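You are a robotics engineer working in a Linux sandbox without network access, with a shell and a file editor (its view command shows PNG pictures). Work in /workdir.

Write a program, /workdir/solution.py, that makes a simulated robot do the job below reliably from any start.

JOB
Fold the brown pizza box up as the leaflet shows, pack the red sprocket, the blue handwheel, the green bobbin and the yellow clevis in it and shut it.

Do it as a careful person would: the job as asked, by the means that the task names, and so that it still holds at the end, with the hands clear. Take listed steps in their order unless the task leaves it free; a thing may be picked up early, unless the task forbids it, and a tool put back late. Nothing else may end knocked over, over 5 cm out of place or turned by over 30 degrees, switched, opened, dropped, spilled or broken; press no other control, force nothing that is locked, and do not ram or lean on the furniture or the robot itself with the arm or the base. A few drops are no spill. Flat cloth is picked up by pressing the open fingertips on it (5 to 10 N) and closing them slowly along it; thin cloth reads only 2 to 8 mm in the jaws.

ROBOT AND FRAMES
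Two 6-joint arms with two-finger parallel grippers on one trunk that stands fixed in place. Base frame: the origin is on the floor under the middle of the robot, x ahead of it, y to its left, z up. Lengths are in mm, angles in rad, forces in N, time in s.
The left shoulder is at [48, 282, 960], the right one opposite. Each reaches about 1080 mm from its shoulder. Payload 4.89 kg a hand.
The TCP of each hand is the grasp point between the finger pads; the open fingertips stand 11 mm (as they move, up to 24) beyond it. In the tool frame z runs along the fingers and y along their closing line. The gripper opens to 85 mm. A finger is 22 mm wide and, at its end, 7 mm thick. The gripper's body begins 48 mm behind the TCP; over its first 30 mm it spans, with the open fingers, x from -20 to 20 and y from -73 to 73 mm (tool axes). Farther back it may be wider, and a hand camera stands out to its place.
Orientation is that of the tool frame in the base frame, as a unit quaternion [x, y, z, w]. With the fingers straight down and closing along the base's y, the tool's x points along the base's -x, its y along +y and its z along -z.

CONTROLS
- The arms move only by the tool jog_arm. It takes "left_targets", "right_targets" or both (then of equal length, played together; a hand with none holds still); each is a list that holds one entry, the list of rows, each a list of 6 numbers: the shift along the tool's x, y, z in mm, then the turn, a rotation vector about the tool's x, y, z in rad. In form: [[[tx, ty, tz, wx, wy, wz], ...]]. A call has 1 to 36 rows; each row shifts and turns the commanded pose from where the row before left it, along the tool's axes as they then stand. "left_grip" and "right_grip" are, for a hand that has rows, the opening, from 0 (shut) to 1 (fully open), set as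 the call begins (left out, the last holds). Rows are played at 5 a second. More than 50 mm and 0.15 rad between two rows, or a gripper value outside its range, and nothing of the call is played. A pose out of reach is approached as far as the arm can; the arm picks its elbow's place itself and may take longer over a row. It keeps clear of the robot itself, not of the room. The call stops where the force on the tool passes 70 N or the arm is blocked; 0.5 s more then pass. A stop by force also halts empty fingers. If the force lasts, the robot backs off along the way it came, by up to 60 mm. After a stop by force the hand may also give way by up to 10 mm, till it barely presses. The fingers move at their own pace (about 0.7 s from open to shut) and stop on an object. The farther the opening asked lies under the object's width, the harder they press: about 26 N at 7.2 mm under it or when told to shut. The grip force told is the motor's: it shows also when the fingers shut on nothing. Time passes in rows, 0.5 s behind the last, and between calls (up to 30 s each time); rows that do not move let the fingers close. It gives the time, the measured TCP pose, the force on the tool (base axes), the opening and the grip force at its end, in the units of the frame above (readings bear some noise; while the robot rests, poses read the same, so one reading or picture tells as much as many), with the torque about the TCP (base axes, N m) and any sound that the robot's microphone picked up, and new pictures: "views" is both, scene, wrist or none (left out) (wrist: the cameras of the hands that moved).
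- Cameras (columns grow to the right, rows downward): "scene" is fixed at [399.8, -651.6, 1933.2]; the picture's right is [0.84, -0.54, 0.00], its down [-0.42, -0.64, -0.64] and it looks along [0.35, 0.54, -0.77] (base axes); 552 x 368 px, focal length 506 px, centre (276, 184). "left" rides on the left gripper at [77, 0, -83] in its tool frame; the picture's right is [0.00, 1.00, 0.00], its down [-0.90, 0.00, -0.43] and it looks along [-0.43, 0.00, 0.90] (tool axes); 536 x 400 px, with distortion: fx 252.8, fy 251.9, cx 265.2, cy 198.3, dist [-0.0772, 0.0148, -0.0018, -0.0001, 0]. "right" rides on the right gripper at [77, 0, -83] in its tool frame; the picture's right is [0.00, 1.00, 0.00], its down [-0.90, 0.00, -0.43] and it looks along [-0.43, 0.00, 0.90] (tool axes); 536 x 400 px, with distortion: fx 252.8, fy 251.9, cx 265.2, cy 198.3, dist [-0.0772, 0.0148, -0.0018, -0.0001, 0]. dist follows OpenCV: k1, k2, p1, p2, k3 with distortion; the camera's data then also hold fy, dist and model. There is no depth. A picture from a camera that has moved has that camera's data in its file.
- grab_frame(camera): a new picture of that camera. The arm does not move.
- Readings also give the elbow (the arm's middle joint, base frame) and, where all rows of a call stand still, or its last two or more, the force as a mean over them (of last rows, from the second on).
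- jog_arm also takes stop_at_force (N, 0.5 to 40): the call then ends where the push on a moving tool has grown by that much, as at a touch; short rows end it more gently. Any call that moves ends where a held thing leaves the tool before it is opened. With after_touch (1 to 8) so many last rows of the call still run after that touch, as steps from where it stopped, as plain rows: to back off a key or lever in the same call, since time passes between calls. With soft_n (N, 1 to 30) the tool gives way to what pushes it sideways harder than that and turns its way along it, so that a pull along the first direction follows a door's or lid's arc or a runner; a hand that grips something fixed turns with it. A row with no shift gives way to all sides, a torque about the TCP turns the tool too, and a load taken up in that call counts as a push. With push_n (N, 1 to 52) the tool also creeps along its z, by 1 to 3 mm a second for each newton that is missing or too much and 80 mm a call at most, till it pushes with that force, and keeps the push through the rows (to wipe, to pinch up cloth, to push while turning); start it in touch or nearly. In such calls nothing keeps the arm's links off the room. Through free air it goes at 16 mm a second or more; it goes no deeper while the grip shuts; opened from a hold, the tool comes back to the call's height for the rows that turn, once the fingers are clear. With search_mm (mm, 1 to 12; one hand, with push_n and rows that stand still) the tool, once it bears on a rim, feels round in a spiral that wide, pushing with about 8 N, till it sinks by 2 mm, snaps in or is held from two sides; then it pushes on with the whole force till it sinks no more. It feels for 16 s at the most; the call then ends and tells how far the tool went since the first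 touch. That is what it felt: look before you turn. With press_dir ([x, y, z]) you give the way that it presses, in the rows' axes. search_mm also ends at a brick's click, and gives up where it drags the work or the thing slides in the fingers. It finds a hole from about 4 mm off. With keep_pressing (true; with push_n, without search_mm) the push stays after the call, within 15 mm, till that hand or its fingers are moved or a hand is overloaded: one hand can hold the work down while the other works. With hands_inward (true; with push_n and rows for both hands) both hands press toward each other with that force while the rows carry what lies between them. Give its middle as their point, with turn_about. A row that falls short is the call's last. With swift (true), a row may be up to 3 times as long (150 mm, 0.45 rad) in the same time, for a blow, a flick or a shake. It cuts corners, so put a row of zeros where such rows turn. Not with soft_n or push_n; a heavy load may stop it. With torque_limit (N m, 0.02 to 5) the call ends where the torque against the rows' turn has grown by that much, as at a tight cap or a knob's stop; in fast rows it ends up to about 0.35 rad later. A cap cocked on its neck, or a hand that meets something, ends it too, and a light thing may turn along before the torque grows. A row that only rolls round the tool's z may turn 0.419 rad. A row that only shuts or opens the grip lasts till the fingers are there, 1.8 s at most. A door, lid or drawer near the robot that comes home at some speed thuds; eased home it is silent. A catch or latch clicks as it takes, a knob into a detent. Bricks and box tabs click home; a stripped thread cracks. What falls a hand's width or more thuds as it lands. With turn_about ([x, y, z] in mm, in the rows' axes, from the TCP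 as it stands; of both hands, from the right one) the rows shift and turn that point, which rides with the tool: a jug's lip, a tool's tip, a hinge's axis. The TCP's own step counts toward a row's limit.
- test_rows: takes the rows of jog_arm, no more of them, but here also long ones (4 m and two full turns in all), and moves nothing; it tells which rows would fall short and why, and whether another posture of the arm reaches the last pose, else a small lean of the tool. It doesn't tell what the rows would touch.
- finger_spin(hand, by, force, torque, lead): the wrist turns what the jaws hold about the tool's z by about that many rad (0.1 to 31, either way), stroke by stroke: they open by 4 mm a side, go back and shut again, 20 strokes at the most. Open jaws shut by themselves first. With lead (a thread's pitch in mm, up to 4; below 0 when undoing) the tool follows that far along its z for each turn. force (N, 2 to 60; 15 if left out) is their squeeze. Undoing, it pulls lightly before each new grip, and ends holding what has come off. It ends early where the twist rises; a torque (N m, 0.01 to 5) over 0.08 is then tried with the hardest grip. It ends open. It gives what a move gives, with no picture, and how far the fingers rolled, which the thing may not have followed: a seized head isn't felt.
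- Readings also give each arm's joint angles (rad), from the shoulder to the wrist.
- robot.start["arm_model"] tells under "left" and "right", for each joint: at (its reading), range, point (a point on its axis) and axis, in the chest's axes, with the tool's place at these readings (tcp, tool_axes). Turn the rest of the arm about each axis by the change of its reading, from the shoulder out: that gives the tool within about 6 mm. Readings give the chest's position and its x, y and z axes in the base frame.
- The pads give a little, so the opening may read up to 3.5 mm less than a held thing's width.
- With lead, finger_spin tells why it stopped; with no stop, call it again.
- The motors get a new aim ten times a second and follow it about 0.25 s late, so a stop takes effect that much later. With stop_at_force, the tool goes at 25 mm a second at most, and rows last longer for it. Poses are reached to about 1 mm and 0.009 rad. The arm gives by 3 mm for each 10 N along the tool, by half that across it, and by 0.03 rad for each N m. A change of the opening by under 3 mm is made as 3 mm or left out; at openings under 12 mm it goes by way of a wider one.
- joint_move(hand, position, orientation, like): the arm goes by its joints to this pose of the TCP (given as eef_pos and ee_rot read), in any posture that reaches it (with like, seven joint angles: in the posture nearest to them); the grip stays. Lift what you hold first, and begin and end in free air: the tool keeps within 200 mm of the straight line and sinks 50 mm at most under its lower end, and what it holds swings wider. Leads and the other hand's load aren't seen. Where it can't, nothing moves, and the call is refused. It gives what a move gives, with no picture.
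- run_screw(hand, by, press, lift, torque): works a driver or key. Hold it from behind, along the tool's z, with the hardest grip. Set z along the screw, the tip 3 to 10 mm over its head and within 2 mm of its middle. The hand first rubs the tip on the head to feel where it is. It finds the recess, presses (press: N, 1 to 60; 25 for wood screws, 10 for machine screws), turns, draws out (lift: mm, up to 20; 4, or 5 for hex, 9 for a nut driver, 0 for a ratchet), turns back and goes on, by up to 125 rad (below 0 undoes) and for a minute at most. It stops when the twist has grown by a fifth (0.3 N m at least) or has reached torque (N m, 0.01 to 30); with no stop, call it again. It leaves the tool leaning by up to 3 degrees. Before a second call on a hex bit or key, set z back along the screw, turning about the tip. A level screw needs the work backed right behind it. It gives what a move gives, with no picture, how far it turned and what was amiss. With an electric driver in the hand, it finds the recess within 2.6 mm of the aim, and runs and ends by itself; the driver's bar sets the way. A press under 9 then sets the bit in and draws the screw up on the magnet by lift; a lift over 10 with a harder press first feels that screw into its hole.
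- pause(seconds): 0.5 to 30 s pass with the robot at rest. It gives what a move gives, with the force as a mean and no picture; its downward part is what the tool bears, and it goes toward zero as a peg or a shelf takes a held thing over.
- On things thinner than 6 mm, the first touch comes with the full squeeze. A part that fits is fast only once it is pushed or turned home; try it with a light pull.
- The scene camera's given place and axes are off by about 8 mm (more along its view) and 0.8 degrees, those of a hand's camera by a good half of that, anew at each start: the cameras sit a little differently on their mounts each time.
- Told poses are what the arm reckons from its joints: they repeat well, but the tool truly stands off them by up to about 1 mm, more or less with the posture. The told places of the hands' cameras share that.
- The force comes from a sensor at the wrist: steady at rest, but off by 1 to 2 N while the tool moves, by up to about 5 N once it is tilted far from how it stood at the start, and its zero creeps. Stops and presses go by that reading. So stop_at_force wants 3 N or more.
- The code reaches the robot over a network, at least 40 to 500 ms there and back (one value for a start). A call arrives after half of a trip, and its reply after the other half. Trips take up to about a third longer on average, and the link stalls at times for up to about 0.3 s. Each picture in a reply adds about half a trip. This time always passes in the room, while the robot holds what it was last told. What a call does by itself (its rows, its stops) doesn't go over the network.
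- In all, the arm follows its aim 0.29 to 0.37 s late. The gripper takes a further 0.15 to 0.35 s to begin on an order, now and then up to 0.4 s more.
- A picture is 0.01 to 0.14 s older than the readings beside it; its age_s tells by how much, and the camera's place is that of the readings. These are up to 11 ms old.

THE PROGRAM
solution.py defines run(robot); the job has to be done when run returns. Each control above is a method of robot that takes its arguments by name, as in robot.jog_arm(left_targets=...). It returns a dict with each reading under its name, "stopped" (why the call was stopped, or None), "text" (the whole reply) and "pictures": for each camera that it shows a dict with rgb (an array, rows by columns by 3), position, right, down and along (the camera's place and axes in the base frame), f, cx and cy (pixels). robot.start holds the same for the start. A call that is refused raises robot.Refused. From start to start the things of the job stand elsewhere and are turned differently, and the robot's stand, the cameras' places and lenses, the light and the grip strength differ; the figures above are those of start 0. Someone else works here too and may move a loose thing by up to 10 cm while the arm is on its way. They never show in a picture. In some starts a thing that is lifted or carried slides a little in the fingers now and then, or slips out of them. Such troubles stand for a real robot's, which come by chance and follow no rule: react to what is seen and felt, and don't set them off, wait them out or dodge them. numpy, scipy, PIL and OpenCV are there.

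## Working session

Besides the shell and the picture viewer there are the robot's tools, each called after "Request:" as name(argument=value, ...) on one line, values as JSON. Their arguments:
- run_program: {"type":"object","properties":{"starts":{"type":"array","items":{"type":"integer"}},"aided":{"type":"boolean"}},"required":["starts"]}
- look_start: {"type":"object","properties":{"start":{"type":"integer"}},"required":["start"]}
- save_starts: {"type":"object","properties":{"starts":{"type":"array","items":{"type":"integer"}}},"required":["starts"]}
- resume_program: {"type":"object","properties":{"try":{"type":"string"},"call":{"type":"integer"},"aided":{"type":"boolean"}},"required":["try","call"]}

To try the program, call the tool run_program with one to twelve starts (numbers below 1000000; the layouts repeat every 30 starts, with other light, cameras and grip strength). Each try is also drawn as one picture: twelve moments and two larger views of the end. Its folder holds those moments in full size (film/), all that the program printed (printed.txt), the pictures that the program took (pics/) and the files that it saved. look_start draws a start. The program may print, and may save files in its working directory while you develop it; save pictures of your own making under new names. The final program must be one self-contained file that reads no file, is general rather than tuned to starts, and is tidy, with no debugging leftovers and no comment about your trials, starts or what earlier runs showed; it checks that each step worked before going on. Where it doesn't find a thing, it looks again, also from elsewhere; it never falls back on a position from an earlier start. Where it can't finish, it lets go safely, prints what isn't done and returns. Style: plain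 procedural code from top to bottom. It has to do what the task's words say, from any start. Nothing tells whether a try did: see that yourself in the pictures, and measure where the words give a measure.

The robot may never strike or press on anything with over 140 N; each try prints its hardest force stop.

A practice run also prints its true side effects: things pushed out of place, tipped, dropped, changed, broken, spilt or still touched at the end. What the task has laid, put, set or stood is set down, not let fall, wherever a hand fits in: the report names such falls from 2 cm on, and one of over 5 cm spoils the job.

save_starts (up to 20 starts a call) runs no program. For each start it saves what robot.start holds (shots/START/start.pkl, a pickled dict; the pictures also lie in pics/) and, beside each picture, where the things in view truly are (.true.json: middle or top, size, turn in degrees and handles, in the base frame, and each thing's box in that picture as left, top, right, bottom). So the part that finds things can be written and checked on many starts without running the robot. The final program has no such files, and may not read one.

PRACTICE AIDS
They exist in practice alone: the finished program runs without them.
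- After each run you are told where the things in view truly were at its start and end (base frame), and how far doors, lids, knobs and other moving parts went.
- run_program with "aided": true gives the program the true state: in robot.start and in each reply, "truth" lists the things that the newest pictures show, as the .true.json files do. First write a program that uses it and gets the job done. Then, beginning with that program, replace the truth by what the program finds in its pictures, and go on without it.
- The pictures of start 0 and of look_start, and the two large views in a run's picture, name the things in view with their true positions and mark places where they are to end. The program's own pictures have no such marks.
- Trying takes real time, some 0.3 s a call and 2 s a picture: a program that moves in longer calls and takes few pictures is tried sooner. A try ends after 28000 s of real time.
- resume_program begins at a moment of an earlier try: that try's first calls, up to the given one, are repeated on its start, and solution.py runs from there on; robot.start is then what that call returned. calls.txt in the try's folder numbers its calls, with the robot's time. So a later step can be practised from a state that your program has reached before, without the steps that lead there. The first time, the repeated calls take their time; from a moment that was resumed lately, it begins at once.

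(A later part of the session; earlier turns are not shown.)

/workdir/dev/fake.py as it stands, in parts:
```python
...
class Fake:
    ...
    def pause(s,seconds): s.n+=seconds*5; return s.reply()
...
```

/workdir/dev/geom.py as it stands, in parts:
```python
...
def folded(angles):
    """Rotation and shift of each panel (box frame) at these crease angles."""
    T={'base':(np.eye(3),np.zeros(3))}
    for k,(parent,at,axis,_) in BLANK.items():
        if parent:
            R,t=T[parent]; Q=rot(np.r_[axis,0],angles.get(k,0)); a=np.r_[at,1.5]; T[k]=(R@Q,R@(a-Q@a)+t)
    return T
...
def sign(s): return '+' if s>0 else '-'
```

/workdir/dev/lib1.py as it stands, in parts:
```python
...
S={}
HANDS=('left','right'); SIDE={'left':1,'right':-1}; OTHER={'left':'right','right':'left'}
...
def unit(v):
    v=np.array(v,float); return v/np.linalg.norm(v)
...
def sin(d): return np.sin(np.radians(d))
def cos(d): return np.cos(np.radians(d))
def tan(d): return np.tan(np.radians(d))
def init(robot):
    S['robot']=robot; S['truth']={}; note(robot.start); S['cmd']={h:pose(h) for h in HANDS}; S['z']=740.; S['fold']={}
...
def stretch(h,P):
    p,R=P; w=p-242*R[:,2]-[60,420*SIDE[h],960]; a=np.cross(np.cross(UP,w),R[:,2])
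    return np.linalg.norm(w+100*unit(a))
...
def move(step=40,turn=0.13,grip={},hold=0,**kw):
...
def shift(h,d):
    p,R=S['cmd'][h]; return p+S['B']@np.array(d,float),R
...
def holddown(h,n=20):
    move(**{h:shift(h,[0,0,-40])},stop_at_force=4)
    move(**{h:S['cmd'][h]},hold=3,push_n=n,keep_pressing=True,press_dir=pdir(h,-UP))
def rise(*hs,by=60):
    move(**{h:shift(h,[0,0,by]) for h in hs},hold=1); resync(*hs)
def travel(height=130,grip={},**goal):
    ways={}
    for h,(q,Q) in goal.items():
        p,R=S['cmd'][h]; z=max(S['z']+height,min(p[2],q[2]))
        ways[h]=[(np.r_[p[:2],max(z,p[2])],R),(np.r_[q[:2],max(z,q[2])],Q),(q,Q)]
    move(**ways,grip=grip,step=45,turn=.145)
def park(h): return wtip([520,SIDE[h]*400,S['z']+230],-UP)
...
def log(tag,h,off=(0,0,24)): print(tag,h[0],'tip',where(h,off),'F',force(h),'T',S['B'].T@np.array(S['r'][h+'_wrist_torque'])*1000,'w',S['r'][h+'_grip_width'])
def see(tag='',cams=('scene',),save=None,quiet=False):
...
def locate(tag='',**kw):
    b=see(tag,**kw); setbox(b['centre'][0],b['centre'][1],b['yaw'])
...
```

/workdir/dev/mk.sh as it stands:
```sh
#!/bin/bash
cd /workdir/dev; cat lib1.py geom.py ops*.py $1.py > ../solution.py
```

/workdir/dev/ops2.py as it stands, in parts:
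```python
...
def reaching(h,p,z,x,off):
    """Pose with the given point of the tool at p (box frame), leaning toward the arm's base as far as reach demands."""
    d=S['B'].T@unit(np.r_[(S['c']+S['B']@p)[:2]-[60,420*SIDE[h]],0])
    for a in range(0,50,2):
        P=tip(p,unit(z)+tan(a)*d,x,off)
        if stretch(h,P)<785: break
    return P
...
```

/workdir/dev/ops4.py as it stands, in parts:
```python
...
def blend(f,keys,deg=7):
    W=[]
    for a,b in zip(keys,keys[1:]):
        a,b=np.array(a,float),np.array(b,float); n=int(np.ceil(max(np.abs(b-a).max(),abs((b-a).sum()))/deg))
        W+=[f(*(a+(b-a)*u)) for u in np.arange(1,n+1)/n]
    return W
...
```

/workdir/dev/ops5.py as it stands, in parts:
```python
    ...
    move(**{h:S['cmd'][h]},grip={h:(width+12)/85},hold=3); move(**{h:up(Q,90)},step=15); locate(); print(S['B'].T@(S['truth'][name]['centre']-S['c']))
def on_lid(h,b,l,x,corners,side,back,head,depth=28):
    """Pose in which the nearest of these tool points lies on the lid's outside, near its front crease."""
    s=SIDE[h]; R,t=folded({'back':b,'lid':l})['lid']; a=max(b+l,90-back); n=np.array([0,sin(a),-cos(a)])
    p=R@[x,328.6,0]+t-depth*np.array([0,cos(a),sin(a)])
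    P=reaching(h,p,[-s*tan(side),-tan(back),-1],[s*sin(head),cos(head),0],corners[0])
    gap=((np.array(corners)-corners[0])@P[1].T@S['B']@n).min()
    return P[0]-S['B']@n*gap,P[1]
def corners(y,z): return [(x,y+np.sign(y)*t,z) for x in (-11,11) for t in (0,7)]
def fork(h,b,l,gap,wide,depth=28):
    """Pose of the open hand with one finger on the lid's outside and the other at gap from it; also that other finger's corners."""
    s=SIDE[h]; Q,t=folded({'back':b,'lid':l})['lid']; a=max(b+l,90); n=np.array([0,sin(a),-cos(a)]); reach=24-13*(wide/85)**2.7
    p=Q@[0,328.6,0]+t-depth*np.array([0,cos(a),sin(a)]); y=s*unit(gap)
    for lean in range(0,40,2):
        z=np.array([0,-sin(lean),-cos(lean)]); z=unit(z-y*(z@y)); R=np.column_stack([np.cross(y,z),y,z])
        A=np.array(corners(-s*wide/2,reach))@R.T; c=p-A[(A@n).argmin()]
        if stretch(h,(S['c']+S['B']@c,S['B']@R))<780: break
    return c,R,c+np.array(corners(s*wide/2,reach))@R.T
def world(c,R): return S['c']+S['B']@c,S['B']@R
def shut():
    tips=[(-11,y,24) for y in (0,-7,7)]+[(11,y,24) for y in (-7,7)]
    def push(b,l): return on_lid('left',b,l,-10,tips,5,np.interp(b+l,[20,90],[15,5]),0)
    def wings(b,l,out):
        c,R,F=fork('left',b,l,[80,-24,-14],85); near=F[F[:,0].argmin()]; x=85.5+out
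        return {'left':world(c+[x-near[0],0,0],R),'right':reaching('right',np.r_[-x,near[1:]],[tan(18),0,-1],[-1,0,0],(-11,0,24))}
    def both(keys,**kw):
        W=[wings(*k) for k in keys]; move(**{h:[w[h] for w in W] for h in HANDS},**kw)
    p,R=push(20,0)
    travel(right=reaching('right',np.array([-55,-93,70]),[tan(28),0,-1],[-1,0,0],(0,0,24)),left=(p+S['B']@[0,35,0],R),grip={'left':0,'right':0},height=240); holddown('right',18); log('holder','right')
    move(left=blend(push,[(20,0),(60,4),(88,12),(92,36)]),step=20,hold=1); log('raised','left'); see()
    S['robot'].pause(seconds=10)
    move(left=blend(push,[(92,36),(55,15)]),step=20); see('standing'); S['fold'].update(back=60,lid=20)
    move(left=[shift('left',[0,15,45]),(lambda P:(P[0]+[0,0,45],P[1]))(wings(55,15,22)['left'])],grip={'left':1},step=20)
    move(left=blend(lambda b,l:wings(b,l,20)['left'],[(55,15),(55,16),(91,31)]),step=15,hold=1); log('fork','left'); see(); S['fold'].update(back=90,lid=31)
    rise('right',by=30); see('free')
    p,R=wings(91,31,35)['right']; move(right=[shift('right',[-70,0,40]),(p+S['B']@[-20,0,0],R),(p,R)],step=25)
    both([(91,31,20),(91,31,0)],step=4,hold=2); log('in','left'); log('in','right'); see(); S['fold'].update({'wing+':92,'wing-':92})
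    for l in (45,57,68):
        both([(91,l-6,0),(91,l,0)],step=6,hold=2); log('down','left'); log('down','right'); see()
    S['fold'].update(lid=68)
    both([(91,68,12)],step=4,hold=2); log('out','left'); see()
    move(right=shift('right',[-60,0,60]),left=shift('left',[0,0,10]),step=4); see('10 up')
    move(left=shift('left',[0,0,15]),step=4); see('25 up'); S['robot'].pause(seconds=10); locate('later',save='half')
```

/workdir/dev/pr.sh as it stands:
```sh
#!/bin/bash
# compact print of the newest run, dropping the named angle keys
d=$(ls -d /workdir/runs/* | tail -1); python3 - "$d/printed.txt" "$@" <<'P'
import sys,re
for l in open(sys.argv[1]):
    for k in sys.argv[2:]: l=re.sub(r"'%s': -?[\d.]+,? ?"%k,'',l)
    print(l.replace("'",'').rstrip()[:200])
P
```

Request:
resume_program(try="025_start0", call=266, aided=true)

```text
start 0: the program ran to its end; ended at 669 s after 31 calls; force stops 0; side effects: none; picture: runs/026_start0/film.png
truly, at the start (base frame, mm): brown pizza box middle [828.0, 106.0, 741.0], turned 21.0 degrees; red sprocket middle [967.0, -289.0, 750.0], turned 73.0 degrees; brown pizza box inside top [828.0, 107.0, 743.0], turned 21.0 degrees; blue handwheel middle [742.0, -170.0, 751.0], turned 142.0 degrees; green bobbin middle [941.0, -170.0, 752.0], turned -124.0 degrees; yellow clevis middle [814.0, -189.0, 750.0], turned 65.0 degrees; brown pizza box left back ear middle [677.0, 177.0, 741.0], turned to 0.0 degrees (shut 90.0, open 0.0); brown pizza box left lid wing middle [643.0, 292.0, 741.0], turned to 0.0 degrees (shut 90.0, open 0.0); brown pizza box back wall middle [785.0, 219.0, 741.0], turned to -0.0 degrees (shut 90.0, open 0.0); brown pizza box lid middle [743.0, 327.0, 741.0], turned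 to 0.0 degrees (shut 90.0, open 0.0); brown pizza box left side middle [720.0, 64.0, 741.0], turned to 0.0 degrees (shut 90.0, open 0.0); brown pizza box lid flap middle [703.0, 431.0, 741.0], turned to 0.0 degrees (shut 90.0, open 0.0); brown pizza box right lid wing middle [841.0, 368.0, 741.0], turned to 0.0 degrees (shut 90.0, open 0.0); brown pizza box right back ear middle [893.0, 260.0, 741.0], turned to 0.0 degrees (shut 90.0, open 0.0); brown pizza box right side middle [937.0, 147.0, 741.0], turned to 0.0 degrees (shut 90.0, open 0.0); brown pizza box left front ear middle [764.0, -50.0, 741.0], turned to -0.0 degrees (shut 90.0, open 0.0)
truly, at the end (base frame, mm): brown pizza box middle [740.0, 177.0, 741.0], turned 91.0 degrees; red sprocket middle [788.0, 204.0, 753.0], turned 115.0 degrees; brown pizza box inside top [739.0, 177.0, 743.0], turned 91.0 degrees; blue handwheel middle [723.0, 202.0, 754.0], turned 177.0 degrees; green bobbin middle [865.0, -234.0, 752.0], turned -129.0 degrees; yellow clevis middle [690.0, 148.0, 753.0], turned 101.0 degrees; brown pizza box wall top middle [834.0, 179.0, 791.0], turned to 81.8 degrees (shut 90.0, open 0.0); brown pizza box right front ear middle [832.0, 242.0, 767.0], turned to 89.6 degrees (shut 90.0, open 0.0); brown pizza box right side middle [738.0, 269.0, 766.0], turned to 88.8 degrees (shut 90.0, open 0.0); brown pizza box inner wall middle [830.0, 179.0, 767.0], turned to 97.3 degrees (shut 90.0, open 0.0); brown pizza box front wall middle [837.0, 179.0, 766.0], turned to 89.5 degrees (shut 90.0, open 0.0); brown pizza box right back ear middle [643.0, 240.0, 767.0], turned to 84.7 degrees (shut 90.0, open 0.0); brown pizza box left side middle [742.0, 85.0, 766.0], turned to 88.8 degrees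 (shut 90.0, open 0.0); brown pizza box back wall middle [625.0, 175.0, 757.0], turned to 40.2 degrees (shut 90.0, open 0.0); brown pizza box left back ear middle [646.0, 110.0, 767.0], turned to 84.7 degrees (shut 90.0, open 0.0); brown pizza box right lid wing middle [567.0, 268.0, 862.0], turned to 68.4 degrees (shut 90.0, open 0.0)
truly, parts that move: brown pizza box left back ear turns from 90 (shut) to 0 (open) degrees: 0 at the start, 0 to 90 on the way, 84.7 at the end; brown pizza box left lid wing turns from 90 (shut) to 0 (open) degrees: 0 at the start, 0 to 117.8 on the way, 68.5 at the end; brown pizza box back wall turns from 90 (shut) to 0 (open) degrees: -0 at the start, -2.9 to 90.5 on the way, 40.2 at the end; brown pizza box lid turns from 90 (shut) to 0 (open) degrees: 0 at the start, -1.7 to 36.9 on the way, 16.6 at the end; brown pizza box left side turns from 90 (shut) to 0 (open) degrees: 0 at the start, 0 to 88.8 on the way, 88.8 at the end; brown pizza box lid flap turns from 90 (shut) to 0 (open) degrees: 0 at the start, 0 to 117 on the way, 68.6 at the end; brown pizza box right lid wing turns from 90 (shut) to 0 (open) degrees: 0 at the start, -0.3 to 117.8 on the way, 68.4 at the end; brown pizza box right back ear turns from 90 (shut) to 0 (open) degrees: 0 at the start, 0 to 90 on the way, 84.7 at the end
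9.5, 'ls': 88.8, 'llw': 68.5} [740.0, 177.0, 742.0] 91.0 0 
fork l tip [ 66.3  15.  163.5] F [ 0.1 -0.  -0.1] T [10.3 19.8 30. ] w 85.1
   {'rlw': 68.4, 'rs': 88.8, 'rbe': 84.7, 'rfe': 89.6, 'wt': 81.8, 'lfe': 89.8, 'iw': 97.3, 'fw': 89.5, 'ls': 88.8, 'lbe': 84.7} [740.0, 177.0, 741.0] 91.0 0 
  free {'rlw': 68.4, 'rs': 88.8, 'rbe': 84.7, 'rfe': 89.6, 'wt': 81.8, 'lfe': 89.8, 'iw': 97.3, 'fw': 89.5, 'ls': 88.8, 'lbe': 84.7} [740.0, 177.0, 741.0] 91.0 0 
in l tip [ 46.1  14.5 163.5] F [ 0.1 -0.5 -0.3] T [100.2   8.3  10. ] w 85.1
in r tip [-95.8 -10.  165.8] F [-0.8  0.2 -0.5] T [ -12.4 -139.8  -30. ] w 0.0
   {'rlw': 68.4, 'rs': 88.8, 'rbe': 84.7, 'l': 16.6, 'rfe': 89.6, 'wt': 81.8, 'lfe': 89.8, 'iw': 97.3, 'fw': 89.5, 'ls': 88.8, 'llw': 68.5, 'lbe': 84.7} [740.0, 177.0, 741.0] 91.0 0 
down l tip [ 46.3 -14.8 139.6] F [-0.2 -0.1 -0.4] T [ 19.6 -20.3  40. ] w 85.1
down r tip [-95.9 -39.6 141.6] F [-0.9  0.1 -0.2] T [  18.1 -110.3  -20. ] w 0.0
   {'rlw': 68.4, 'rs': 88.8, 'rbe': 84.7, 'rfe': 89.6, 'bw': 40.2, 'wt': 81.8, 'lfe': 89.8, 'iw': 97.3, 'fw': 89.5, 'ls': 88.8, 'lbe': 84.7} [740.0, 177.0, 741.0] 91.0 0 
down l tip [ 46.  -34.5 114.1] F [ 0.4 -0.3 -0.1] T [61.  58.9 30. ] w 85.1
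down r tip [-95.9 -59.2 116.6] F [ 0.   0.4 -0.6] T [-30.2  -9.5 -20. ] w 0.0
   {'rlw': 68.4, 'rs': 88.8, 'rbe': 84.7, 'rfe': 89.6, 'bw': 40.2, 'wt': 81.8, 'lfe': 89.8, 'iw': 97.3, 'fw': 89.5, 'ls': 88.8, 'lbe': 84.7} [740.0, 177.0, 741.0] 91.0 0 
down l tip [ 46.2 -48.9  87.9] F [ 0.4 -0.2 -0.5] T [41.2 69.3 40. ] w 85.1
down r tip [-96.4 -73.   89.7] F [-0.4  0.5 -0.3] T [-31.  -59.5 -30. ] w 0.0
   {'rlw': 68.4, 'rs': 88.8, 'rbe': 84.7, 'rfe': 89.6, 'bw': 40.2, 'wt': 81.8, 'lfe': 89.8, 'iw': 97.3, 'fw': 89.5, 'ls': 88.8, 'lbe': 84.7} [740.0, 177.0, 741.0] 91.0 0 
out l tip [ 57.8 -48.7  87.7] F [ 0.2  0.1 -0.7] T [ 0.7 40.  30. ] w 85.1
   {'rs': 88.8, 'rbe': 84.7, 'rfe': 89.6, 'bw': 40.2, 'wt': 81.8, 'lfe': 89.8, 'iw': 97.3, 'fw': 89.5, 'ls': 88.8, 'lbe': 84.7} [740.0, 177.0, 741.0] 91.0 0 
  10 up {'rs': 88.8, 'rbe': 84.7, 'rfe': 89.6, 'bw': 40.2, 'wt': 81.8, 'lfe': 89.8, 'iw': 97.3, 'fw': 89.5, 'ls': 88.8, 'lbe': 84.7} [740.0, 177.0, 741.0] 91.0 0 
  25 up {'rs': 88.8, 'rbe': 84.7, 'rfe': 89.6, 'bw': 40.2, 'wt': 81.8, 'lfe': 89.8, 'iw': 97.3, 'fw': 89.5, 'ls': 88.8, 'lbe': 84.7} [740.0, 177.0, 741.0] 91.0 0 
  later {'rs': 88.8, 'rbe': 84.7, 'rfe': 89.6, 'bw': 40.2, 'wt': 81.8, 'lfe': 89.8, 'iw': 97.3, 'fw': 89.5, 'ls': 88.8, 'lbe': 84.7} [740.0, 177.0, 741.0] 91.0 0
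```

```bash
cd /workdir; dev/pr.sh wt iw fw rfe lfe ls rs lbe rbe | sed -n 1,7p; ls runs/026_start0/film
```

```text
  start {rlw: 68.4, lf: 68.6, bw: 33.5, } [740.0, 177.0, 741.0] 91.0 0
holder r tip [-53.8 -92.1  57.9] F [-1.7  3.9 17.4] T [ 187.9 -123.3   20. ] w 0.0
raised l tip [-10.7  13.  173.1] F [1.1 0.4 0. ] T [61.4 78.9 20. ] w 0.0
   {l: 36.9, lf: 68.6, bw: 90.5, llw: 68.5, } [740.0, 177.0, 743.0] 91.0 1
  standing {rlw: 68.4, l: 19.7, lf: 68.6, llw: 68.5} [740.0, 177.0, 742.0] 91.0 0
fork l tip [ 66.3  15.  163.5] F [ 0.1 -0.  -0.1] T [10.3 19.8 30. ] w 85.1
   {rlw: 68.4, } [740.0, 177.0, 741.0] 91.0 0
00_369s.png
01_418s.png
02_468s.png
03_530s.png
04_590s.png
05_596s.png
06_635s.png
07_642s.png
08_647s.png
09_651s.png
10_658s.png
11_669s.png
```

View /workdir/runs/026_start0/film.png

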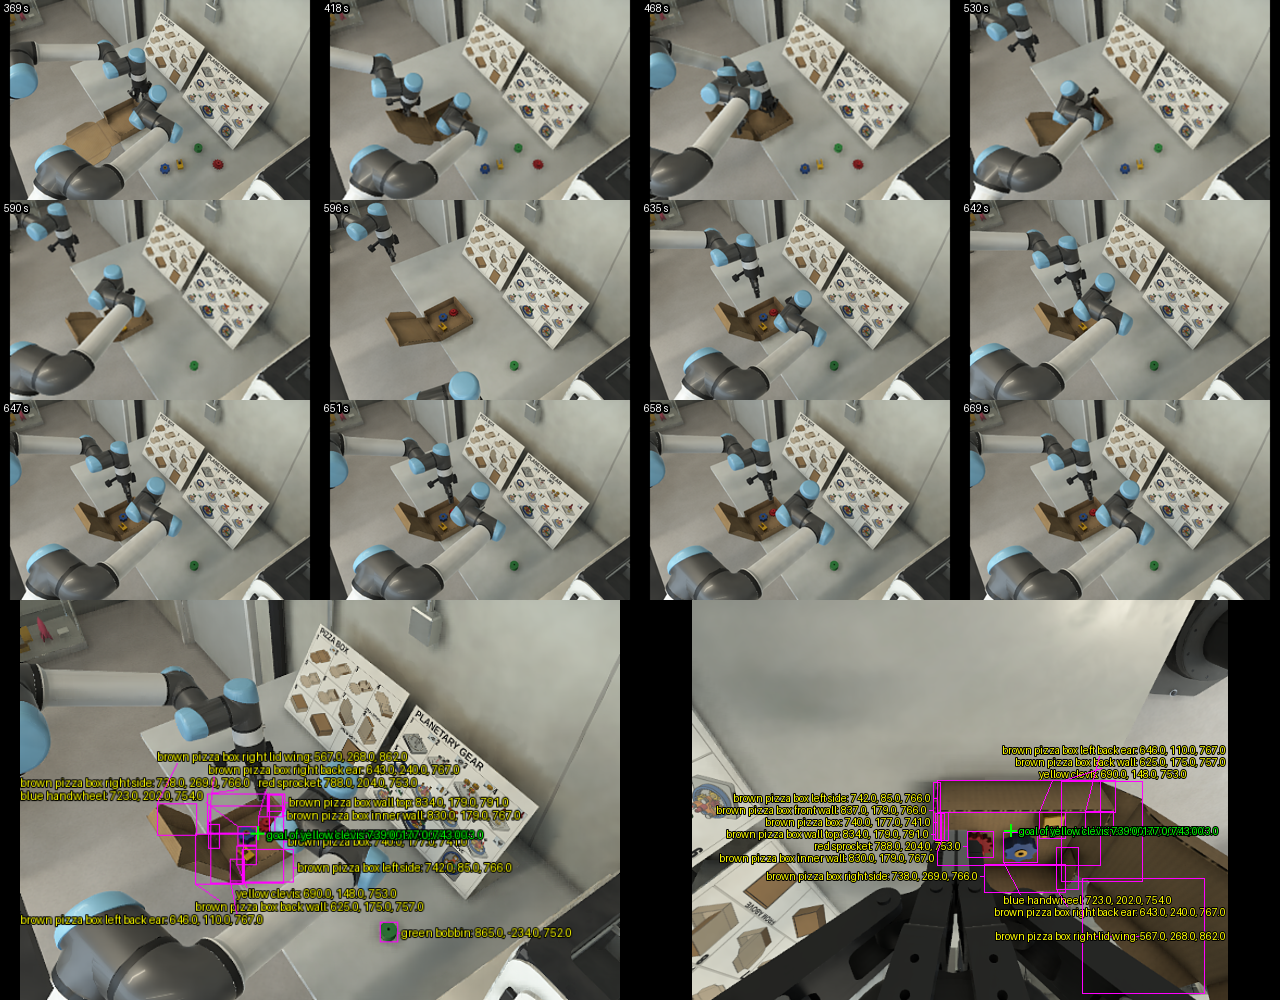

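```bash
cd /workdir/dev; python3 - <<'P'
s=open('ops5.py').read()
a=s.index('def fork(h'); b=s.index('def world(')
s=s[:a]+'''def fork(h,b,l,gap,wide):
    """Pose of the open hand with one finger on the lid's outside and the other at gap from it; also that other finger's corners."""
    s=SIDE[h]; Q,t=folded({'back':b,'lid':l})['lid']; reach=24-13*(wide/85)**2.7; y=s*unit(gap); depth=np.interp(b+l,[40,110],[18,28])
    for lean in np.arange(np.interp(b+l,[30,90],[15,0]),40,2):
        a=max(b+l,90-lean); n=np.array([0,sin(a),-cos(a)]); p=Q@[0,328.6,0]+t-depth*np.array([0,cos(a),sin(a)])
        z=np.array([0,-sin(lean),-cos(lean)]); z=unit(z-y*(z@y)); R=np.column_stack([np.cross(y,z),y,z])
        A=np.array(corners(-s*wide/2,reach))@R.T; c=p-A[(A@n).argmin()]
        if stretch(h,(S['c']+S['B']@c,S['B']@R))<780: break
    return c,R,c+np.array(corners(s*wide/2,reach))@R.T
'''+s[b:]
a=s.index('    p,R=push(20,0)'); b=s.index("    rise('right',by=30); see('free')")
s=s[:a]+'''    p,R=wings(20,0,20)['left']
    travel(right=reaching('right',np.array([-55,-93,70]),[tan(28),0,-1],[-1,0,0],(0,0,24)),left=(p+S['B']@[0,30,0],R),grip={'left':1,'right':0},height=240); holddown('right',18); log('holder','right')
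    move(left=blend(lambda b,l:wings(b,l,20)['left'],[(20,0),(60,4),(88,12),(91,31)]),step=20,hold=1); log('fork','left'); see(); S['fold'].update(back=90,lid=31)
    S['robot'].pause(seconds=5)
'''+s[b:]
open('ops5.py','w').write(s)
P
./mk.sh e20; python3 fake.py -v 615 176 685 176 555 176 | cut -c1-130
```

```text
== edge 615.0 y0 176.0 rows 212
374 shut gap 70 l j3 0.17 err 0 jump 0.25 room 126; r j3 0.46 err 0 jump 0.23 room 56; {'r:front': 5, 'r:top': 5, 'r:inner': 5, 'r
== edge 685.0 y0 176.0 rows 212
374 shut gap 70 l j3 0.35 err 0 jump 0.19 room 126; r j3 0.50 err 0 jump 0.22 room 48; {'r:front': 2, 'r:top': 2, 'r:inner': 3, 'r
== edge 555.0 y0 176.0 rows 212
374 shut gap 70 l j3 0.03 err 0 jump 0.34 room 126; r j3 0.83 err 0 jump 0.14 room 56; {'r:front': 5, 'r:top': 5, 'r:inner': 5, 'r
```

Request:
resume_program(try="025_start0", call=266, aided=true)

```text
start 0: the program ran to its end; ended at 652 s after 26 calls; force stops 0; side effects: none; picture: runs/027_start0/film.png
truly, at the start (base frame, mm): brown pizza box middle [828.0, 106.0, 741.0], turned 21.0 degrees; red sprocket middle [967.0, -289.0, 750.0], turned 73.0 degrees; brown pizza box inside top [828.0, 107.0, 743.0], turned 21.0 degrees; blue handwheel middle [742.0, -170.0, 751.0], turned 142.0 degrees; green bobbin middle [941.0, -170.0, 752.0], turned -124.0 degrees; yellow clevis middle [814.0, -189.0, 750.0], turned 65.0 degrees; brown pizza box left back ear middle [677.0, 177.0, 741.0], turned to 0.0 degrees (shut 90.0, open 0.0); brown pizza box left lid wing middle [643.0, 292.0, 741.0], turned to 0.0 degrees (shut 90.0, open 0.0); brown pizza box back wall middle [785.0, 219.0, 741.0], turned to -0.0 degrees (shut 90.0, open 0.0); brown pizza box lid middle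 [743.0, 327.0, 741.0], turned to 0.0 degrees (shut 90.0, open 0.0); brown pizza box left side middle [720.0, 64.0, 741.0], turned to 0.0 degrees (shut 90.0, open 0.0); brown pizza box lid flap middle [703.0, 431.0, 741.0], turned to 0.0 degrees (shut 90.0, open 0.0); brown pizza box right lid wing middle [841.0, 368.0, 741.0], turned to 0.0 degrees (shut 90.0, open 0.0); brown pizza box right back ear middle [893.0, 260.0, 741.0], turned to 0.0 degrees (shut 90.0, open 0.0); brown pizza box right side middle [937.0, 147.0, 741.0], turned to 0.0 degrees (shut 90.0, open 0.0); brown pizza box left front ear middle [764.0, -50.0, 741.0], turned to -0.0 degrees (shut 90.0, open 0.0)
truly, at the end (base frame, mm): brown pizza box middle [756.0, 179.0, 741.0], turned 91.0 degrees; red sprocket middle [805.0, 206.0, 753.0], turned 115.0 degrees; brown pizza box inside top [754.0, 179.0, 743.0], turned 91.0 degrees; blue handwheel middle [739.0, 204.0, 754.0], turned 176.0 degrees; green bobbin middle [865.0, -234.0, 752.0], turned -129.0 degrees; yellow clevis middle [705.0, 150.0, 753.0], turned 101.0 degrees; brown pizza box right lid wing middle [752.0, 267.0, 814.0], turned to 86.8 degrees (shut 90.0, open 0.0); brown pizza box lid flap middle [840.0, 181.0, 855.0], turned to 68.6 degrees (shut 90.0, open 0.0); brown pizza box lid middle [743.0, 179.0, 830.0], turned to 64.2 degrees (shut 90.0, open 0.0); brown pizza box right side middle [755.0, 271.0, 766.0], turned to 88.8 degrees (shut 90.0, open 0.0); brown pizza box wall top middle [850.0, 181.0, 791.0], turned to 81.8 degrees (shut 90.0, open 0.0); brown pizza box inner wall middle [846.0, 181.0, 767.0], turned to 97.3 degrees (shut 90.0, open 0.0); brown pizza box front wall middle [853.0, 181.0, 766.0], turned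 to 89.5 degrees (shut 90.0, open 0.0); brown pizza box left lid wing middle [755.0, 91.0, 814.0], turned to 86.8 degrees (shut 90.0, open 0.0); brown pizza box right back ear middle [662.0, 243.0, 767.0], turned to 89.8 degrees (shut 90.0, open 0.0); brown pizza box left side middle [757.0, 87.0, 766.0], turned to 88.7 degrees (shut 90.0, open 0.0)
truly, parts that move: brown pizza box left back ear turns from 90 (shut) to 0 (open) degrees: 0 at the start, 0 to 90 on the way, 90 at the end; brown pizza box left lid wing turns from 90 (shut) to 0 (open) degrees: 0 at the start, 0 to 98.3 on the way, 86.8 at the end; brown pizza box back wall turns from 90 (shut) to 0 (open) degrees: -0 at the start, -0 to 90.5 on the way, 90.4 at the end; brown pizza box lid turns from 90 (shut) to 0 (open) degrees: 0 at the start, -0.7 to 65.5 on the way, 64.2 at the end; brown pizza box left side turns from 90 (shut) to 0 (open) degrees: 0 at the start, 0 to 88.7 on the way, 88.7 at the end; brown pizza box lid flap turns from 90 (shut) to 0 (open) degrees: 0 at the start, 0 to 68.6 on the way, 68.6 at the end; brown pizza box right lid wing turns from 90 (shut) to 0 (open) degrees: 0 at the start, 0 to 86.9 on the way, 86.8 at the end; brown pizza box right back ear turns from 90 (shut) to 0 (open) degrees: 0 at the start, 0 to 90 on the way, 89.8 at the end
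 'rbe': 84.4, 'lf': 68.6, 'bw': 33.5, 'wt': 81.8} [740.0, 177.0, 741.0] 91.0 0 
holder r tip [-53.7 -92.1  57.8] F [-1.7  3.4 17.6] T [238.7 -74.2  20. ] w 0.0
fork l tip [ 66.9  14.6 163.4] F [0.3 0.5 0.3] T [31.7 99.5  0. ] w 85.1
   {'rlw': 68.4, 'rs': 88.8, 'rbe': 90.0, 'l': 30.8, 'lf': 68.6, 'wt': 81.8, 'iw': 97.3, 'fw': 89.5, 'ls': 88.7, 'llw': 68.5} [740.0, 177.0, 742.0] 91.0 0 
  free {'rlw': 68.4, 'rs': 88.8, 'rbe': 90.0, 'l': 30.8, 'lf': 68.6, 'wt': 81.8, 'iw': 97.3, 'fw': 89.5, 'ls': 88.7, 'llw': 68.5} [741.0, 178.0, 741.0] 91.0 0 
in l tip [ 47.3  14.1 164. ] F [ 3.5 -0.4 -0.2] T [120.7  37.9  10. ] w 85.1
in r tip [-96.8  -9.6 165.8] F [-4.3 -0.7 -0.2] T [  37.7 -130.7  -10. ] w 0.0
   {'rlw': 84.9, 'rs': 88.8, 'rbe': 90.0, 'l': 29.1, 'lf': 68.6, 'bw': 90.5, 'wt': 81.8, 'ls': 88.7, 'lbe': 90.0, 'llw': 98.3} [746.0, 174.0, 741.0] 90.0 0 
down l tip [ 47.  -15.4 140.2] F [3.3 0.8 1.8] T [41.7 99.3 70. ] w 85.1
down r tip [-96.9 -39.4 141.4] F [-2.5 -0.8 -1.7] T [40.2  9.3  0. ] w 0.0
   {'rlw': 85.5, 'rs': 88.8, 'rbe': 90.0, 'l': 41.7, 'lf': 68.6, 'wt': 81.8, 'iw': 97.3, 'fw': 89.5, 'ls': 88.7, 'llw': 97.8} [752.0, 175.0, 741.0] 90.0 0 
down l tip [ 47.4 -35.4 115.8] F [1.8 0.1 2.5] T [ 21.9 109.6  50. ] w 85.1
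down r tip [-97.2 -59.1 116.4] F [-2.6  0.2 -0.2] T [ 10.   -0.2 -20. ] w 0.0
   {'rlw': 86.5, 'rs': 88.8, 'rbe': 90.0, 'l': 53.3, 'lf': 68.6, 'wt': 81.8, 'iw': 97.3, 'fw': 89.5, 'ls': 88.7, 'llw': 96.6} [755.0, 175.0, 742.0] 90.0 0 
down l tip [ 47.6 -49.1  88.8] F [2.8 0.6 1.9] T [ 62.8 158.9  70. ] w 85.6
down r tip [-97.  -72.5  89.4] F [-3.1 -0.3 -0.4] T [-20.3 -19.6 -10. ] w 0.0
   {'rlw': 86.9, 'rs': 88.8, 'rbe': 90.0, 'l': 65.2, 'lf': 68.6, 'wt': 81.8, 'iw': 97.3, 'fw': 89.5, 'ls': 88.7, 'llw': 96.1} [756.0, 176.0, 741.0] 90.0 0 
out l tip [ 59.2 -48.8  88.7] F [-0.4 -0.1 -0.1] T [50.3 19.1 10. ] w 85.1
   {'rlw': 86.9, 'rs': 88.8, 'rbe': 90.0, 'l': 65.5, 'lf': 68.6, 'wt': 81.8, 'iw': 97.3, 'fw': 89.5, 'ls': 88.7, 'llw': 86.9} [756.0, 179.0, 741.0] 91.0 0 
  10 up {'rlw': 86.8, 'rs': 88.8, 'rbe': 89.8, 'l': 64.2, 'lf': 68.6, 'bw': 90.4, 'wt': 81.8, 'iw': 97.3, 'fw': 89.5, 'llw': 86.8} [756.0, 179.0, 741.0] 91.0 0 
  25 up {'rlw': 86.8, 'rs': 88.8, 'rbe': 89.8, 'l': 64.2, 'lf': 68.6, 'wt': 81.8, 'iw': 97.3, 'fw': 89.5, 'ls': 88.7, 'llw': 86.8} [756.0, 179.0, 741.0] 91.0 0 
  later {'rlw': 86.8, 'rs': 88.8, 'rbe': 89.8, 'l': 64.2, 'lf': 68.6, 'wt': 81.8, 'iw': 97.3, 'fw': 89.5, 'ls': 88.7, 'llw': 86.8} [756.0, 179.0, 741.0] 91.0 0
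```

```bash
cd /workdir; dev/pr.sh wt iw fw rfe lfe lbe rbe | sed -n 1,16p
```

```text
  start {rlw: 68.4, rs: 88.8, lf: 68.6, bw: 33.5, } [740.0, 177.0, 741.0] 91.0 0
holder r tip [-53.7 -92.1  57.8] F [-1.7  3.4 17.6] T [238.7 -74.2  20. ] w 0.0
fork l tip [ 66.9  14.6 163.4] F [0.3 0.5 0.3] T [31.7 99.5  0. ] w 85.1
   {rlw: 68.4, rs: 88.8, l: 30.8, lf: 68.6, ls: 88.7, llw: 68.5} [740.0, 177.0, 742.0] 91.0 0
  free {rlw: 68.4, rs: 88.8, l: 30.8, lf: 68.6, ls: 88.7, llw: 68.5} [741.0, 178.0, 741.0] 91.0 0
in l tip [ 47.3  14.1 164. ] F [ 3.5 -0.4 -0.2] T [120.7  37.9  10. ] w 85.1
in r tip [-96.8  -9.6 165.8] F [-4.3 -0.7 -0.2] T [  37.7 -130.7  -10. ] w 0.0
   {rlw: 84.9, rs: 88.8, l: 29.1, lf: 68.6, bw: 90.5, ls: 88.7, llw: 98.3} [746.0, 174.0, 741.0] 90.0 0
down l tip [ 47.  -15.4 140.2] F [3.3 0.8 1.8] T [41.7 99.3 70. ] w 85.1
down r tip [-96.9 -39.4 141.4] F [-2.5 -0.8 -1.7] T [40.2  9.3  0. ] w 0.0
   {rlw: 85.5, rs: 88.8, l: 41.7, lf: 68.6, ls: 88.7, llw: 97.8} [752.0, 175.0, 741.0] 90.0 0
down l tip [ 47.4 -35.4 115.8] F [1.8 0.1 2.5] T [ 21.9 109.6  50. ] w 85.1
down r tip [-97.2 -59.1 116.4] F [-2.6  0.2 -0.2] T [ 10.   -0.2 -20. ] w 0.0
   {rlw: 86.5, rs: 88.8, l: 53.3, lf: 68.6, ls: 88.7, llw: 96.6} [755.0, 175.0, 742.0] 90.0 0
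down l tip [ 47.6 -49.1  88.8] F [2.8 0.6 1.9] T [ 62.8 158.9  70. ] w 85.6
down r tip [-97.  -72.5  89.4] F [-3.1 -0.3 -0.4] T [-20.3 -19.6 -10. ] w 0.0
```

```bash
cd /workdir
cd dev; python3 - <<'P'
s=open('ops5.py').read()
a=s.index('def on_lid(h')
s=s[:a]+'''def corners(y,z): return np.array([(x,y+np.sign(y)*t,z) for x in (-11,11) for t in (0,7)])
def world(c,R): return S['c']+S['B']@c,S['B']@R
def fork(b,l,gap,wide,depth,lean):
    """Box-frame pose of the open left hand with its inner finger on the lid's outside, and the corners of the outer fingertip."""
    Q,t=folded({'back':b,'lid':l})['lid']; reach=24-13*(wide/85)**2.7; y=unit(gap)
    a=max(b+l,90-lean); n=np.array([0,sin(a),-cos(a)]); p=Q@[0,328.6,0]+t-depth*np.array([0,cos(a),sin(a)])
    z=np.array([0,-sin(lean),-cos(lean)]); z=unit(z-y*(z@y)); R=np.column_stack([np.cross(y,z),y,z])
    A=corners(-wide/2,reach)@R.T; c=p-A[(A@n).argmin()]
    return c,R,c+corners(wide/2,reach)@R.T
def lid_down():
    def wings(b,l,out):
        a=b+l; c,R,F=fork(b,l,[79,-23,-19],85,np.interp(a,[40,110,122,158],[18,30,32,50]),np.interp(a,[30,90],[15,0])); near=F[F[:,0].argmin()]; x=82.5+out
        return {'left':world(c+[x-near[0],0,0],R),'right':reaching('right',np.r_[-x,near[1:]],[tan(15),0,-1],[-1,0,0],(-11,0,24))}
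    def both(keys,**kw):
        W=[wings(*k) for k in keys]; move(**{h:[w[h] for w in W] for h in HANDS},**kw)
    p,R=wings(20,0,23)['left']
    travel(right=reaching('right',np.array([-55,-93,70]),[tan(28),0,-1],[-1,0,0],(0,0,24)),left=(p+S['B']@[0,30,0],R),grip={'left':1,'right':0},height=240); holddown('right',18); log('holder','right')
    move(left=blend(lambda b,l:wings(b,l,23)['left'],[(20,0),(60,4),(88,12),(91,31)]),step=20,hold=1); log('fork','left'); see(); S['fold'].update(back=90,lid=31)
    S['robot'].pause(seconds=5)
    rise('right',by=30); see('free')
    p,R=wings(91,31,35)['right']; move(right=[shift('right',[-70,0,40]),(p+S['B']@[-20,0,0],R),(p,R)],step=25)
    both([(91,31,23),(91,31,0)],step=4,hold=2); log('in','left'); log('in','right'); see(); S['fold'].update({'wing+':92,'wing-':92})
    for l in (45,57,68):
        both([(91,l-6,0),(91,l,0)],step=6,hold=2); log('down','left'); log('down','right'); see()
    S['fold'].update(lid=68)
    both([(91,68,15)],step=4,hold=2); rise(*HANDS,by=70); locate('wings in',save='half')
def tuck():
    def stop(y,z=36): return reaching('right',np.array([-10,y,z]),[tan(5),-tan(15),-1],[0,1,0],(-11,0,11))
    def at(l,out,up=0):
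        c,R,F=fork(90,l,[56,-36,-22],70,25,-4); near=F[F[:,1].argmax()]; e=90-l
        return world(c+[52-near[0],96.5-183*cos(e)-out-near[1],up],R)
    travel(right=stop(115),left=at(68,25,25),grip={'right':1,'left':70/85},height=150)
    move(right=stop(95),step=4); S['c']=S['c']-S['B']@[0,3,0]; log('stop','right',(-11,0,11)); see()
    move(left=at(71,22),step=5,hold=1); log('outside','left'); see()
    move(left=at(71,-1),step=4,hold=1); log('pushed','left'); see()
    for l in (75,78,81):
        move(left=at(l,0),step=3,hold=1); log('down','left'); see()
    S['fold'].update(lid=81,flap=92)
    move(left=[at(81,12,3),at(81,12,45)],step=6); see('flap off')
    def press(z): return reaching('left',np.array([0,-68,z]),[-tan(10),0,-1],[0,1,0],(0,0,24))
    move(left=press(105),grip={'left':0},step=15)
    for z in (66,58,53,50,47):
        move(left=press(z),step=3,hold=2); log('press','left'); see()
    S['robot'].pause(seconds=8); rise('left',by=100); see('shut'); move(right=[stop(120),stop(120,150)]); S['robot'].pause(seconds=25); see('later')
'''
open('ops5.py','w').write(s)
P
cat > e20.py <<'E'
TRAY={'front':90,'top':85,'inner':95,'side+':89,'side-':89,'front ear+':90,'front ear-':90,'back ear+':84,'back ear-':84}
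def run(robot):
    init(robot); locate('start'); S['fold']=dict(TRAY); S['fold'].update({'back':33,'wing+':68,'wing-':68,'flap':68})
    lid_down()
    tuck()
    travel(left=park('left'),right=park('right')); locate('end',save='end')
E
./mk.sh e20; python3 fake.py -v 615 176 685 176 555 176 | cut -c1-300
```

```text
== edge 615.0 y0 176.0 rows 423
379 lid_down gap 62 l j3 0.16 err 0 jump 0.26 room 111; r j3 0.46 err 0 jump 0.23 room 56; {'r:front': 5, 'r:top': 5, 'r:inner': 5, 'r:side-': 5, 'r:front ear-': 9, 'l:flap': -38, 'l:lid': -8, 'l:wing+': -14, 'r:wing-': -2, 'r:lid': -3, 'r:flap': -4} <<<
380 tuck gap 47 l j3 0.79 err 0 jump 0.13 room 79; r j3 0.80 err 0 jump 0.14 room 61; {'r:back': 4, 'r:lid': 4, 'r:back ear-': 4, 'r:back ear+': 8, 'l:lid': -6, 'l:flap': -7} 
381 travel gap 68 l j3 0.85 err 0 jump 0.09 room 177; r j3 0.85 err 0 jump 0.12 room 176;  
== edge 685.0 y0 176.0 rows 424
379 lid_down gap 62 l j3 0.34 err 0 jump 0.19 room 111; r j3 0.50 err 0 jump 0.22 room 48; {'r:front': 2, 'r:top': 2, 'r:inner': 3, 'r:side-': -3, 'r:front ear-': 4, 'l:flap': -38, 'l:lid': -8, 'l:wing+': -14, 'r:flap': -11, 'r:wing-': -2, 'r:lid': -2} 
380 tuck gap 48 l j3 0.03 err 0 jump 0.24 room 79; r j3 0.58 err 0 jump 0.14 room 61; {'r:back': 4, 'r:lid': 4, 'r:back ear-': 4, 'r:back ear+': 8, 'l:lid': -6, 'l:flap': -7} <<<
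381 travel gap 68 l j3 0.78 err 0 jump 0.14 room 177; r j3 0.85 err 0 jump 0.13 room 176;  
== edge 555.0 y0 176.0 rows 423
379 lid_down gap 62 l j3 0.01 err 0 jump 0.36 room 111; r j3 0.83 err 0 jump 0.14 room 56; {'r:front': 5, 'r:top': 5, 'r:inner': 5, 'r:side-': 5, 'r:front ear-': 9, 'l:flap': -38, 'l:lid': -8, 'l:wing+': -14, 'r:wing-': -2, 'r:lid': -3, 'r:flap': -4} <<<
380 tuck gap 47 l j7 0.97 err 0 jump 0.13 room 79; r j7 0.97 err 0 jump 0.14 room 61; {'r:back': 4, 'r:lid': 4, 'r:back ear-': 4, 'r:back ear+': 8, 'l:lid': -6, 'l:flap': -7} 
381 travel gap 68 l j3 0.85 err 0 jump 0.07 room 177; r j3 0.83 err 0 jump 0.10 room 176;  
```

Request:
resume_program(try="025_start0", call=266, aided=true)

```text
start 0: the program ran to its end; ended at 710 s after 55 calls; force stops 0; side effects: none; picture: runs/028_start0/film.png
truly, at the start (base frame, mm): brown pizza box middle [828.0, 106.0, 741.0], turned 21.0 degrees; red sprocket middle [967.0, -289.0, 750.0], turned 73.0 degrees; brown pizza box inside top [828.0, 107.0, 743.0], turned 21.0 degrees; blue handwheel middle [742.0, -170.0, 751.0], turned 142.0 degrees; green bobbin middle [941.0, -170.0, 752.0], turned -124.0 degrees; yellow clevis middle [814.0, -189.0, 750.0], turned 65.0 degrees; brown pizza box left back ear middle [677.0, 177.0, 741.0], turned to 0.0 degrees (shut 90.0, open 0.0); brown pizza box left lid wing middle [643.0, 292.0, 741.0], turned to 0.0 degrees (shut 90.0, open 0.0); brown pizza box back wall middle [785.0, 219.0, 741.0], turned to -0.0 degrees (shut 90.0, open 0.0); brown pizza box lid middle [743.0, 327.0, 741.0], turned to 0.0 degrees (shut 90.0, open 0.0); brown pizza box left side middle [720.0, 64.0, 741.0], turned to 0.0 degrees (shut 90.0, open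 0.0); brown pizza box lid flap middle [703.0, 431.0, 741.0], turned to 0.0 degrees (shut 90.0, open 0.0); brown pizza box right lid wing middle [841.0, 368.0, 741.0], turned to 0.0 degrees (shut 90.0, open 0.0); brown pizza box right back ear middle [893.0, 260.0, 741.0], turned to 0.0 degrees (shut 90.0, open 0.0); brown pizza box right side middle [937.0, 147.0, 741.0], turned to 0.0 degrees (shut 90.0, open 0.0); brown pizza box left front ear middle [764.0, -50.0, 741.0], turned to -0.0 degrees (shut 90.0, open 0.0)
truly, at the end (base frame, mm): brown pizza box middle [747.0, 179.0, 741.0], turned 91.0 degrees; red sprocket middle [795.0, 206.0, 753.0], turned 115.0 degrees; brown pizza box inside top [745.0, 179.0, 743.0], turned 91.0 degrees; blue handwheel middle [729.0, 204.0, 754.0], turned 177.0 degrees; green bobbin middle [865.0, -234.0, 752.0], turned -129.0 degrees; yellow clevis middle [697.0, 150.0, 753.0], turned 101.0 degrees; brown pizza box right back ear middle [652.0, 241.0, 766.0], turned to 89.8 degrees (shut 90.0, open 0.0); brown pizza box right lid wing middle [742.0, 267.0, 768.0], turned to 87.8 degrees (shut 90.0, open 0.0); brown pizza box back wall middle [650.0, 177.0, 766.0], turned to 90.3 degrees (shut 90.0, open 0.0); brown pizza box right side middle [744.0, 271.0, 766.0], turned to 89.4 degrees (shut 90.0, open 0.0); brown pizza box lid middle [742.0, 179.0, 787.0], turned to 91.8 degrees (shut 90.0, open 0.0); brown pizza box left back ear middle [655.0, 113.0, 766.0], turned to 89.8 degrees (shut 90.0, open 0.0); brown pizza box wall top middle [840.0, 182.0, 791.0], turned to 81.8 degrees (shut 90.0, open 0.0); brown pizza box inner wall middle [836.0, 182.0, 767.0], turned to 97.3 degrees (shut 90.0, open 0.0); brown pizza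 box left side middle [749.0, 88.0, 766.0], turned to 89.4 degrees (shut 90.0, open 0.0)
truly, parts that move: brown pizza box left back ear turns from 90 (shut) to 0 (open) degrees: 0 at the start, 0 to 90 on the way, 89.8 at the end; brown pizza box left lid wing turns from 90 (shut) to 0 (open) degrees: 0 at the start, 0 to 105.2 on the way, 87.8 at the end; brown pizza box back wall turns from 90 (shut) to 0 (open) degrees: -0 at the start, -0 to 90.5 on the way, 90.3 at the end; brown pizza box lid turns from 90 (shut) to 0 (open) degrees: 0 at the start, -0.7 to 91.8 on the way, 91.8 at the end; brown pizza box left side turns from 90 (shut) to 0 (open) degrees: 0 at the start, 0 to 89.4 on the way, 89.4 at the end; brown pizza box lid flap turns from 90 (shut) to 0 (open) degrees: 0 at the start, 0 to 108.2 on the way, 108.2 at the end; brown pizza box right lid wing turns from 90 (shut) to 0 (open) degrees: 0 at the start, 0 to 93.8 on the way, 87.8 at the end; brown pizza box right back ear turns from 90 (shut) to 0 (open) degrees: 0 at the start, 0 to 90 on the way, 89.8 at the end
5.9 -70.2  75.4] F [-0.2 -1.   0.7] T [-38.2 100.7 -40. ] w 70.8
   {'rlw': 87.2, 'rs': 88.8, 'rbe': 89.6, 'l': 75.1, 'bw': 89.9, 'wt': 81.8, 'iw': 97.3, 'fw': 89.5, 'lbe': 89.6, 'llw': 87.2} [746.0, 180.0, 741.0] 91.0 0 
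down l tip [ 15.6 -72.1  67.2] F [ 0.6 -0.7  0.1] T [-37.7 130.7 -40. ] w 70.8
   {'rlw': 87.3, 'rs': 88.8, 'rbe': 89.7, 'l': 77.8, 'bw': 90.2, 'wt': 81.8, 'iw': 97.3, 'fw': 89.5, 'lbe': 89.7, 'llw': 87.3} [746.0, 180.0, 741.0] 91.0 0 
down l tip [ 15.7 -73.9  59.3] F [ 0.3 -1.8  0.4] T [ 21.9 109.6 -30. ] w 70.4
   {'rlw': 87.4, 'rs': 88.8, 'rbe': 90.0, 'l': 80.4, 'bw': 90.4, 'wt': 81.8, 'iw': 97.3, 'fw': 89.5, 'lbe': 90.0, 'llw': 87.3} [746.0, 179.0, 741.0] 91.0 0 
  flap off {'rlw': 87.4, 'rbe': 90.0, 'l': 80.5, 'bw': 90.5, 'wt': 81.8, 'iw': 97.3, 'fw': 89.5, 'ls': 88.7, 'lbe': 90.0, 'llw': 87.3} [747.0, 179.0, 741.0] 91.0 0 
press l tip [ -1.1 -67.6  65.5] F [-0.  -0.5  0.2] T [70.3 18.8 30. ] w 0.0
   {'rlw': 87.5, 'rs': 88.9, 'rbe': 89.8, 'l': 85.5, 'bw': 90.3, 'wt': 81.8, 'iw': 97.3, 'fw': 89.5, 'lbe': 89.8, 'llw': 87.5} [747.0, 179.0, 741.0] 91.0 0 
press l tip [ -0.8 -68.   57.8] F [-0.3 -0.8  0.8] T [ 19.5 -30.3  30. ] w 0.0
   {'rlw': 87.6, 'rs': 89.0, 'rbe': 89.8, 'l': 87.9, 'bw': 90.3, 'wt': 81.8, 'iw': 97.3, 'fw': 89.5, 'lbe': 89.8, 'llw': 87.6} [747.0, 179.0, 741.0] 91.0 0 
press l tip [ -0.9 -68.2  53.2] F [-0.1 -1.3  1.2] T [100.5  28.3  20. ] w 0.0
   {'rlw': 87.7, 'rs': 89.1, 'rbe': 89.8, 'l': 89.4, 'bw': 90.3, 'wt': 81.8, 'iw': 97.3, 'fw': 89.5, 'lbe': 89.8, 'llw': 87.7} [747.0, 179.0, 741.0] 91.0 0 
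press l tip [ -0.7 -67.8  50.3] F [ 0.3 -0.4  2.1] T [91.2 68.4 10. ] w 0.0
   {'rlw': 87.7, 'rs': 89.2, 'rbe': 89.8, 'l': 90.4, 'bw': 90.3, 'wt': 81.8, 'iw': 97.3, 'fw': 89.5, 'lbe': 89.8, 'llw': 87.7} [746.0, 179.0, 741.0] 91.0 0 
press l tip [ -0.7 -67.8  46.9] F [ 0.1 -0.7  2. ] T [151.   57.4  10. ] w 0.0
   {'rlw': 87.8, 'rs': 89.4, 'rbe': 89.8, 'l': 91.6, 'bw': 90.4, 'wt': 81.8, 'iw': 97.3, 'fw': 89.5, 'ls': 89.4, 'lbe': 89.8} [747.0, 179.0, 741.0] 91.0 0 
  shut {'rlw': 87.8, 'rs': 89.4, 'rbe': 89.8, 'l': 91.8, 'bw': 90.3, 'wt': 81.8, 'iw': 97.3, 'fw': 89.5, 'ls': 89.4, 'lbe': 89.8} [747.0, 179.0, 741.0] 91.0 0 
  later {'rlw': 87.8, 'rs': 89.4, 'rbe': 89.8, 'l': 91.8, 'bw': 90.3, 'wt': 81.8, 'iw': 97.3, 'fw': 89.5, 'ls': 89.4, 'lbe': 89.8} [747.0, 179.0, 741.0] 91.0 0 
  end {'rlw': 87.8, 'rs': 89.4, 'rbe': 89.8, 'l': 91.8, 'bw': 90.3, 'wt': 81.8, 'iw': 97.3, 'ls': 89.4, 'lbe': 89.8} [747.0, 179.0, 741.0] 91.0 0
```

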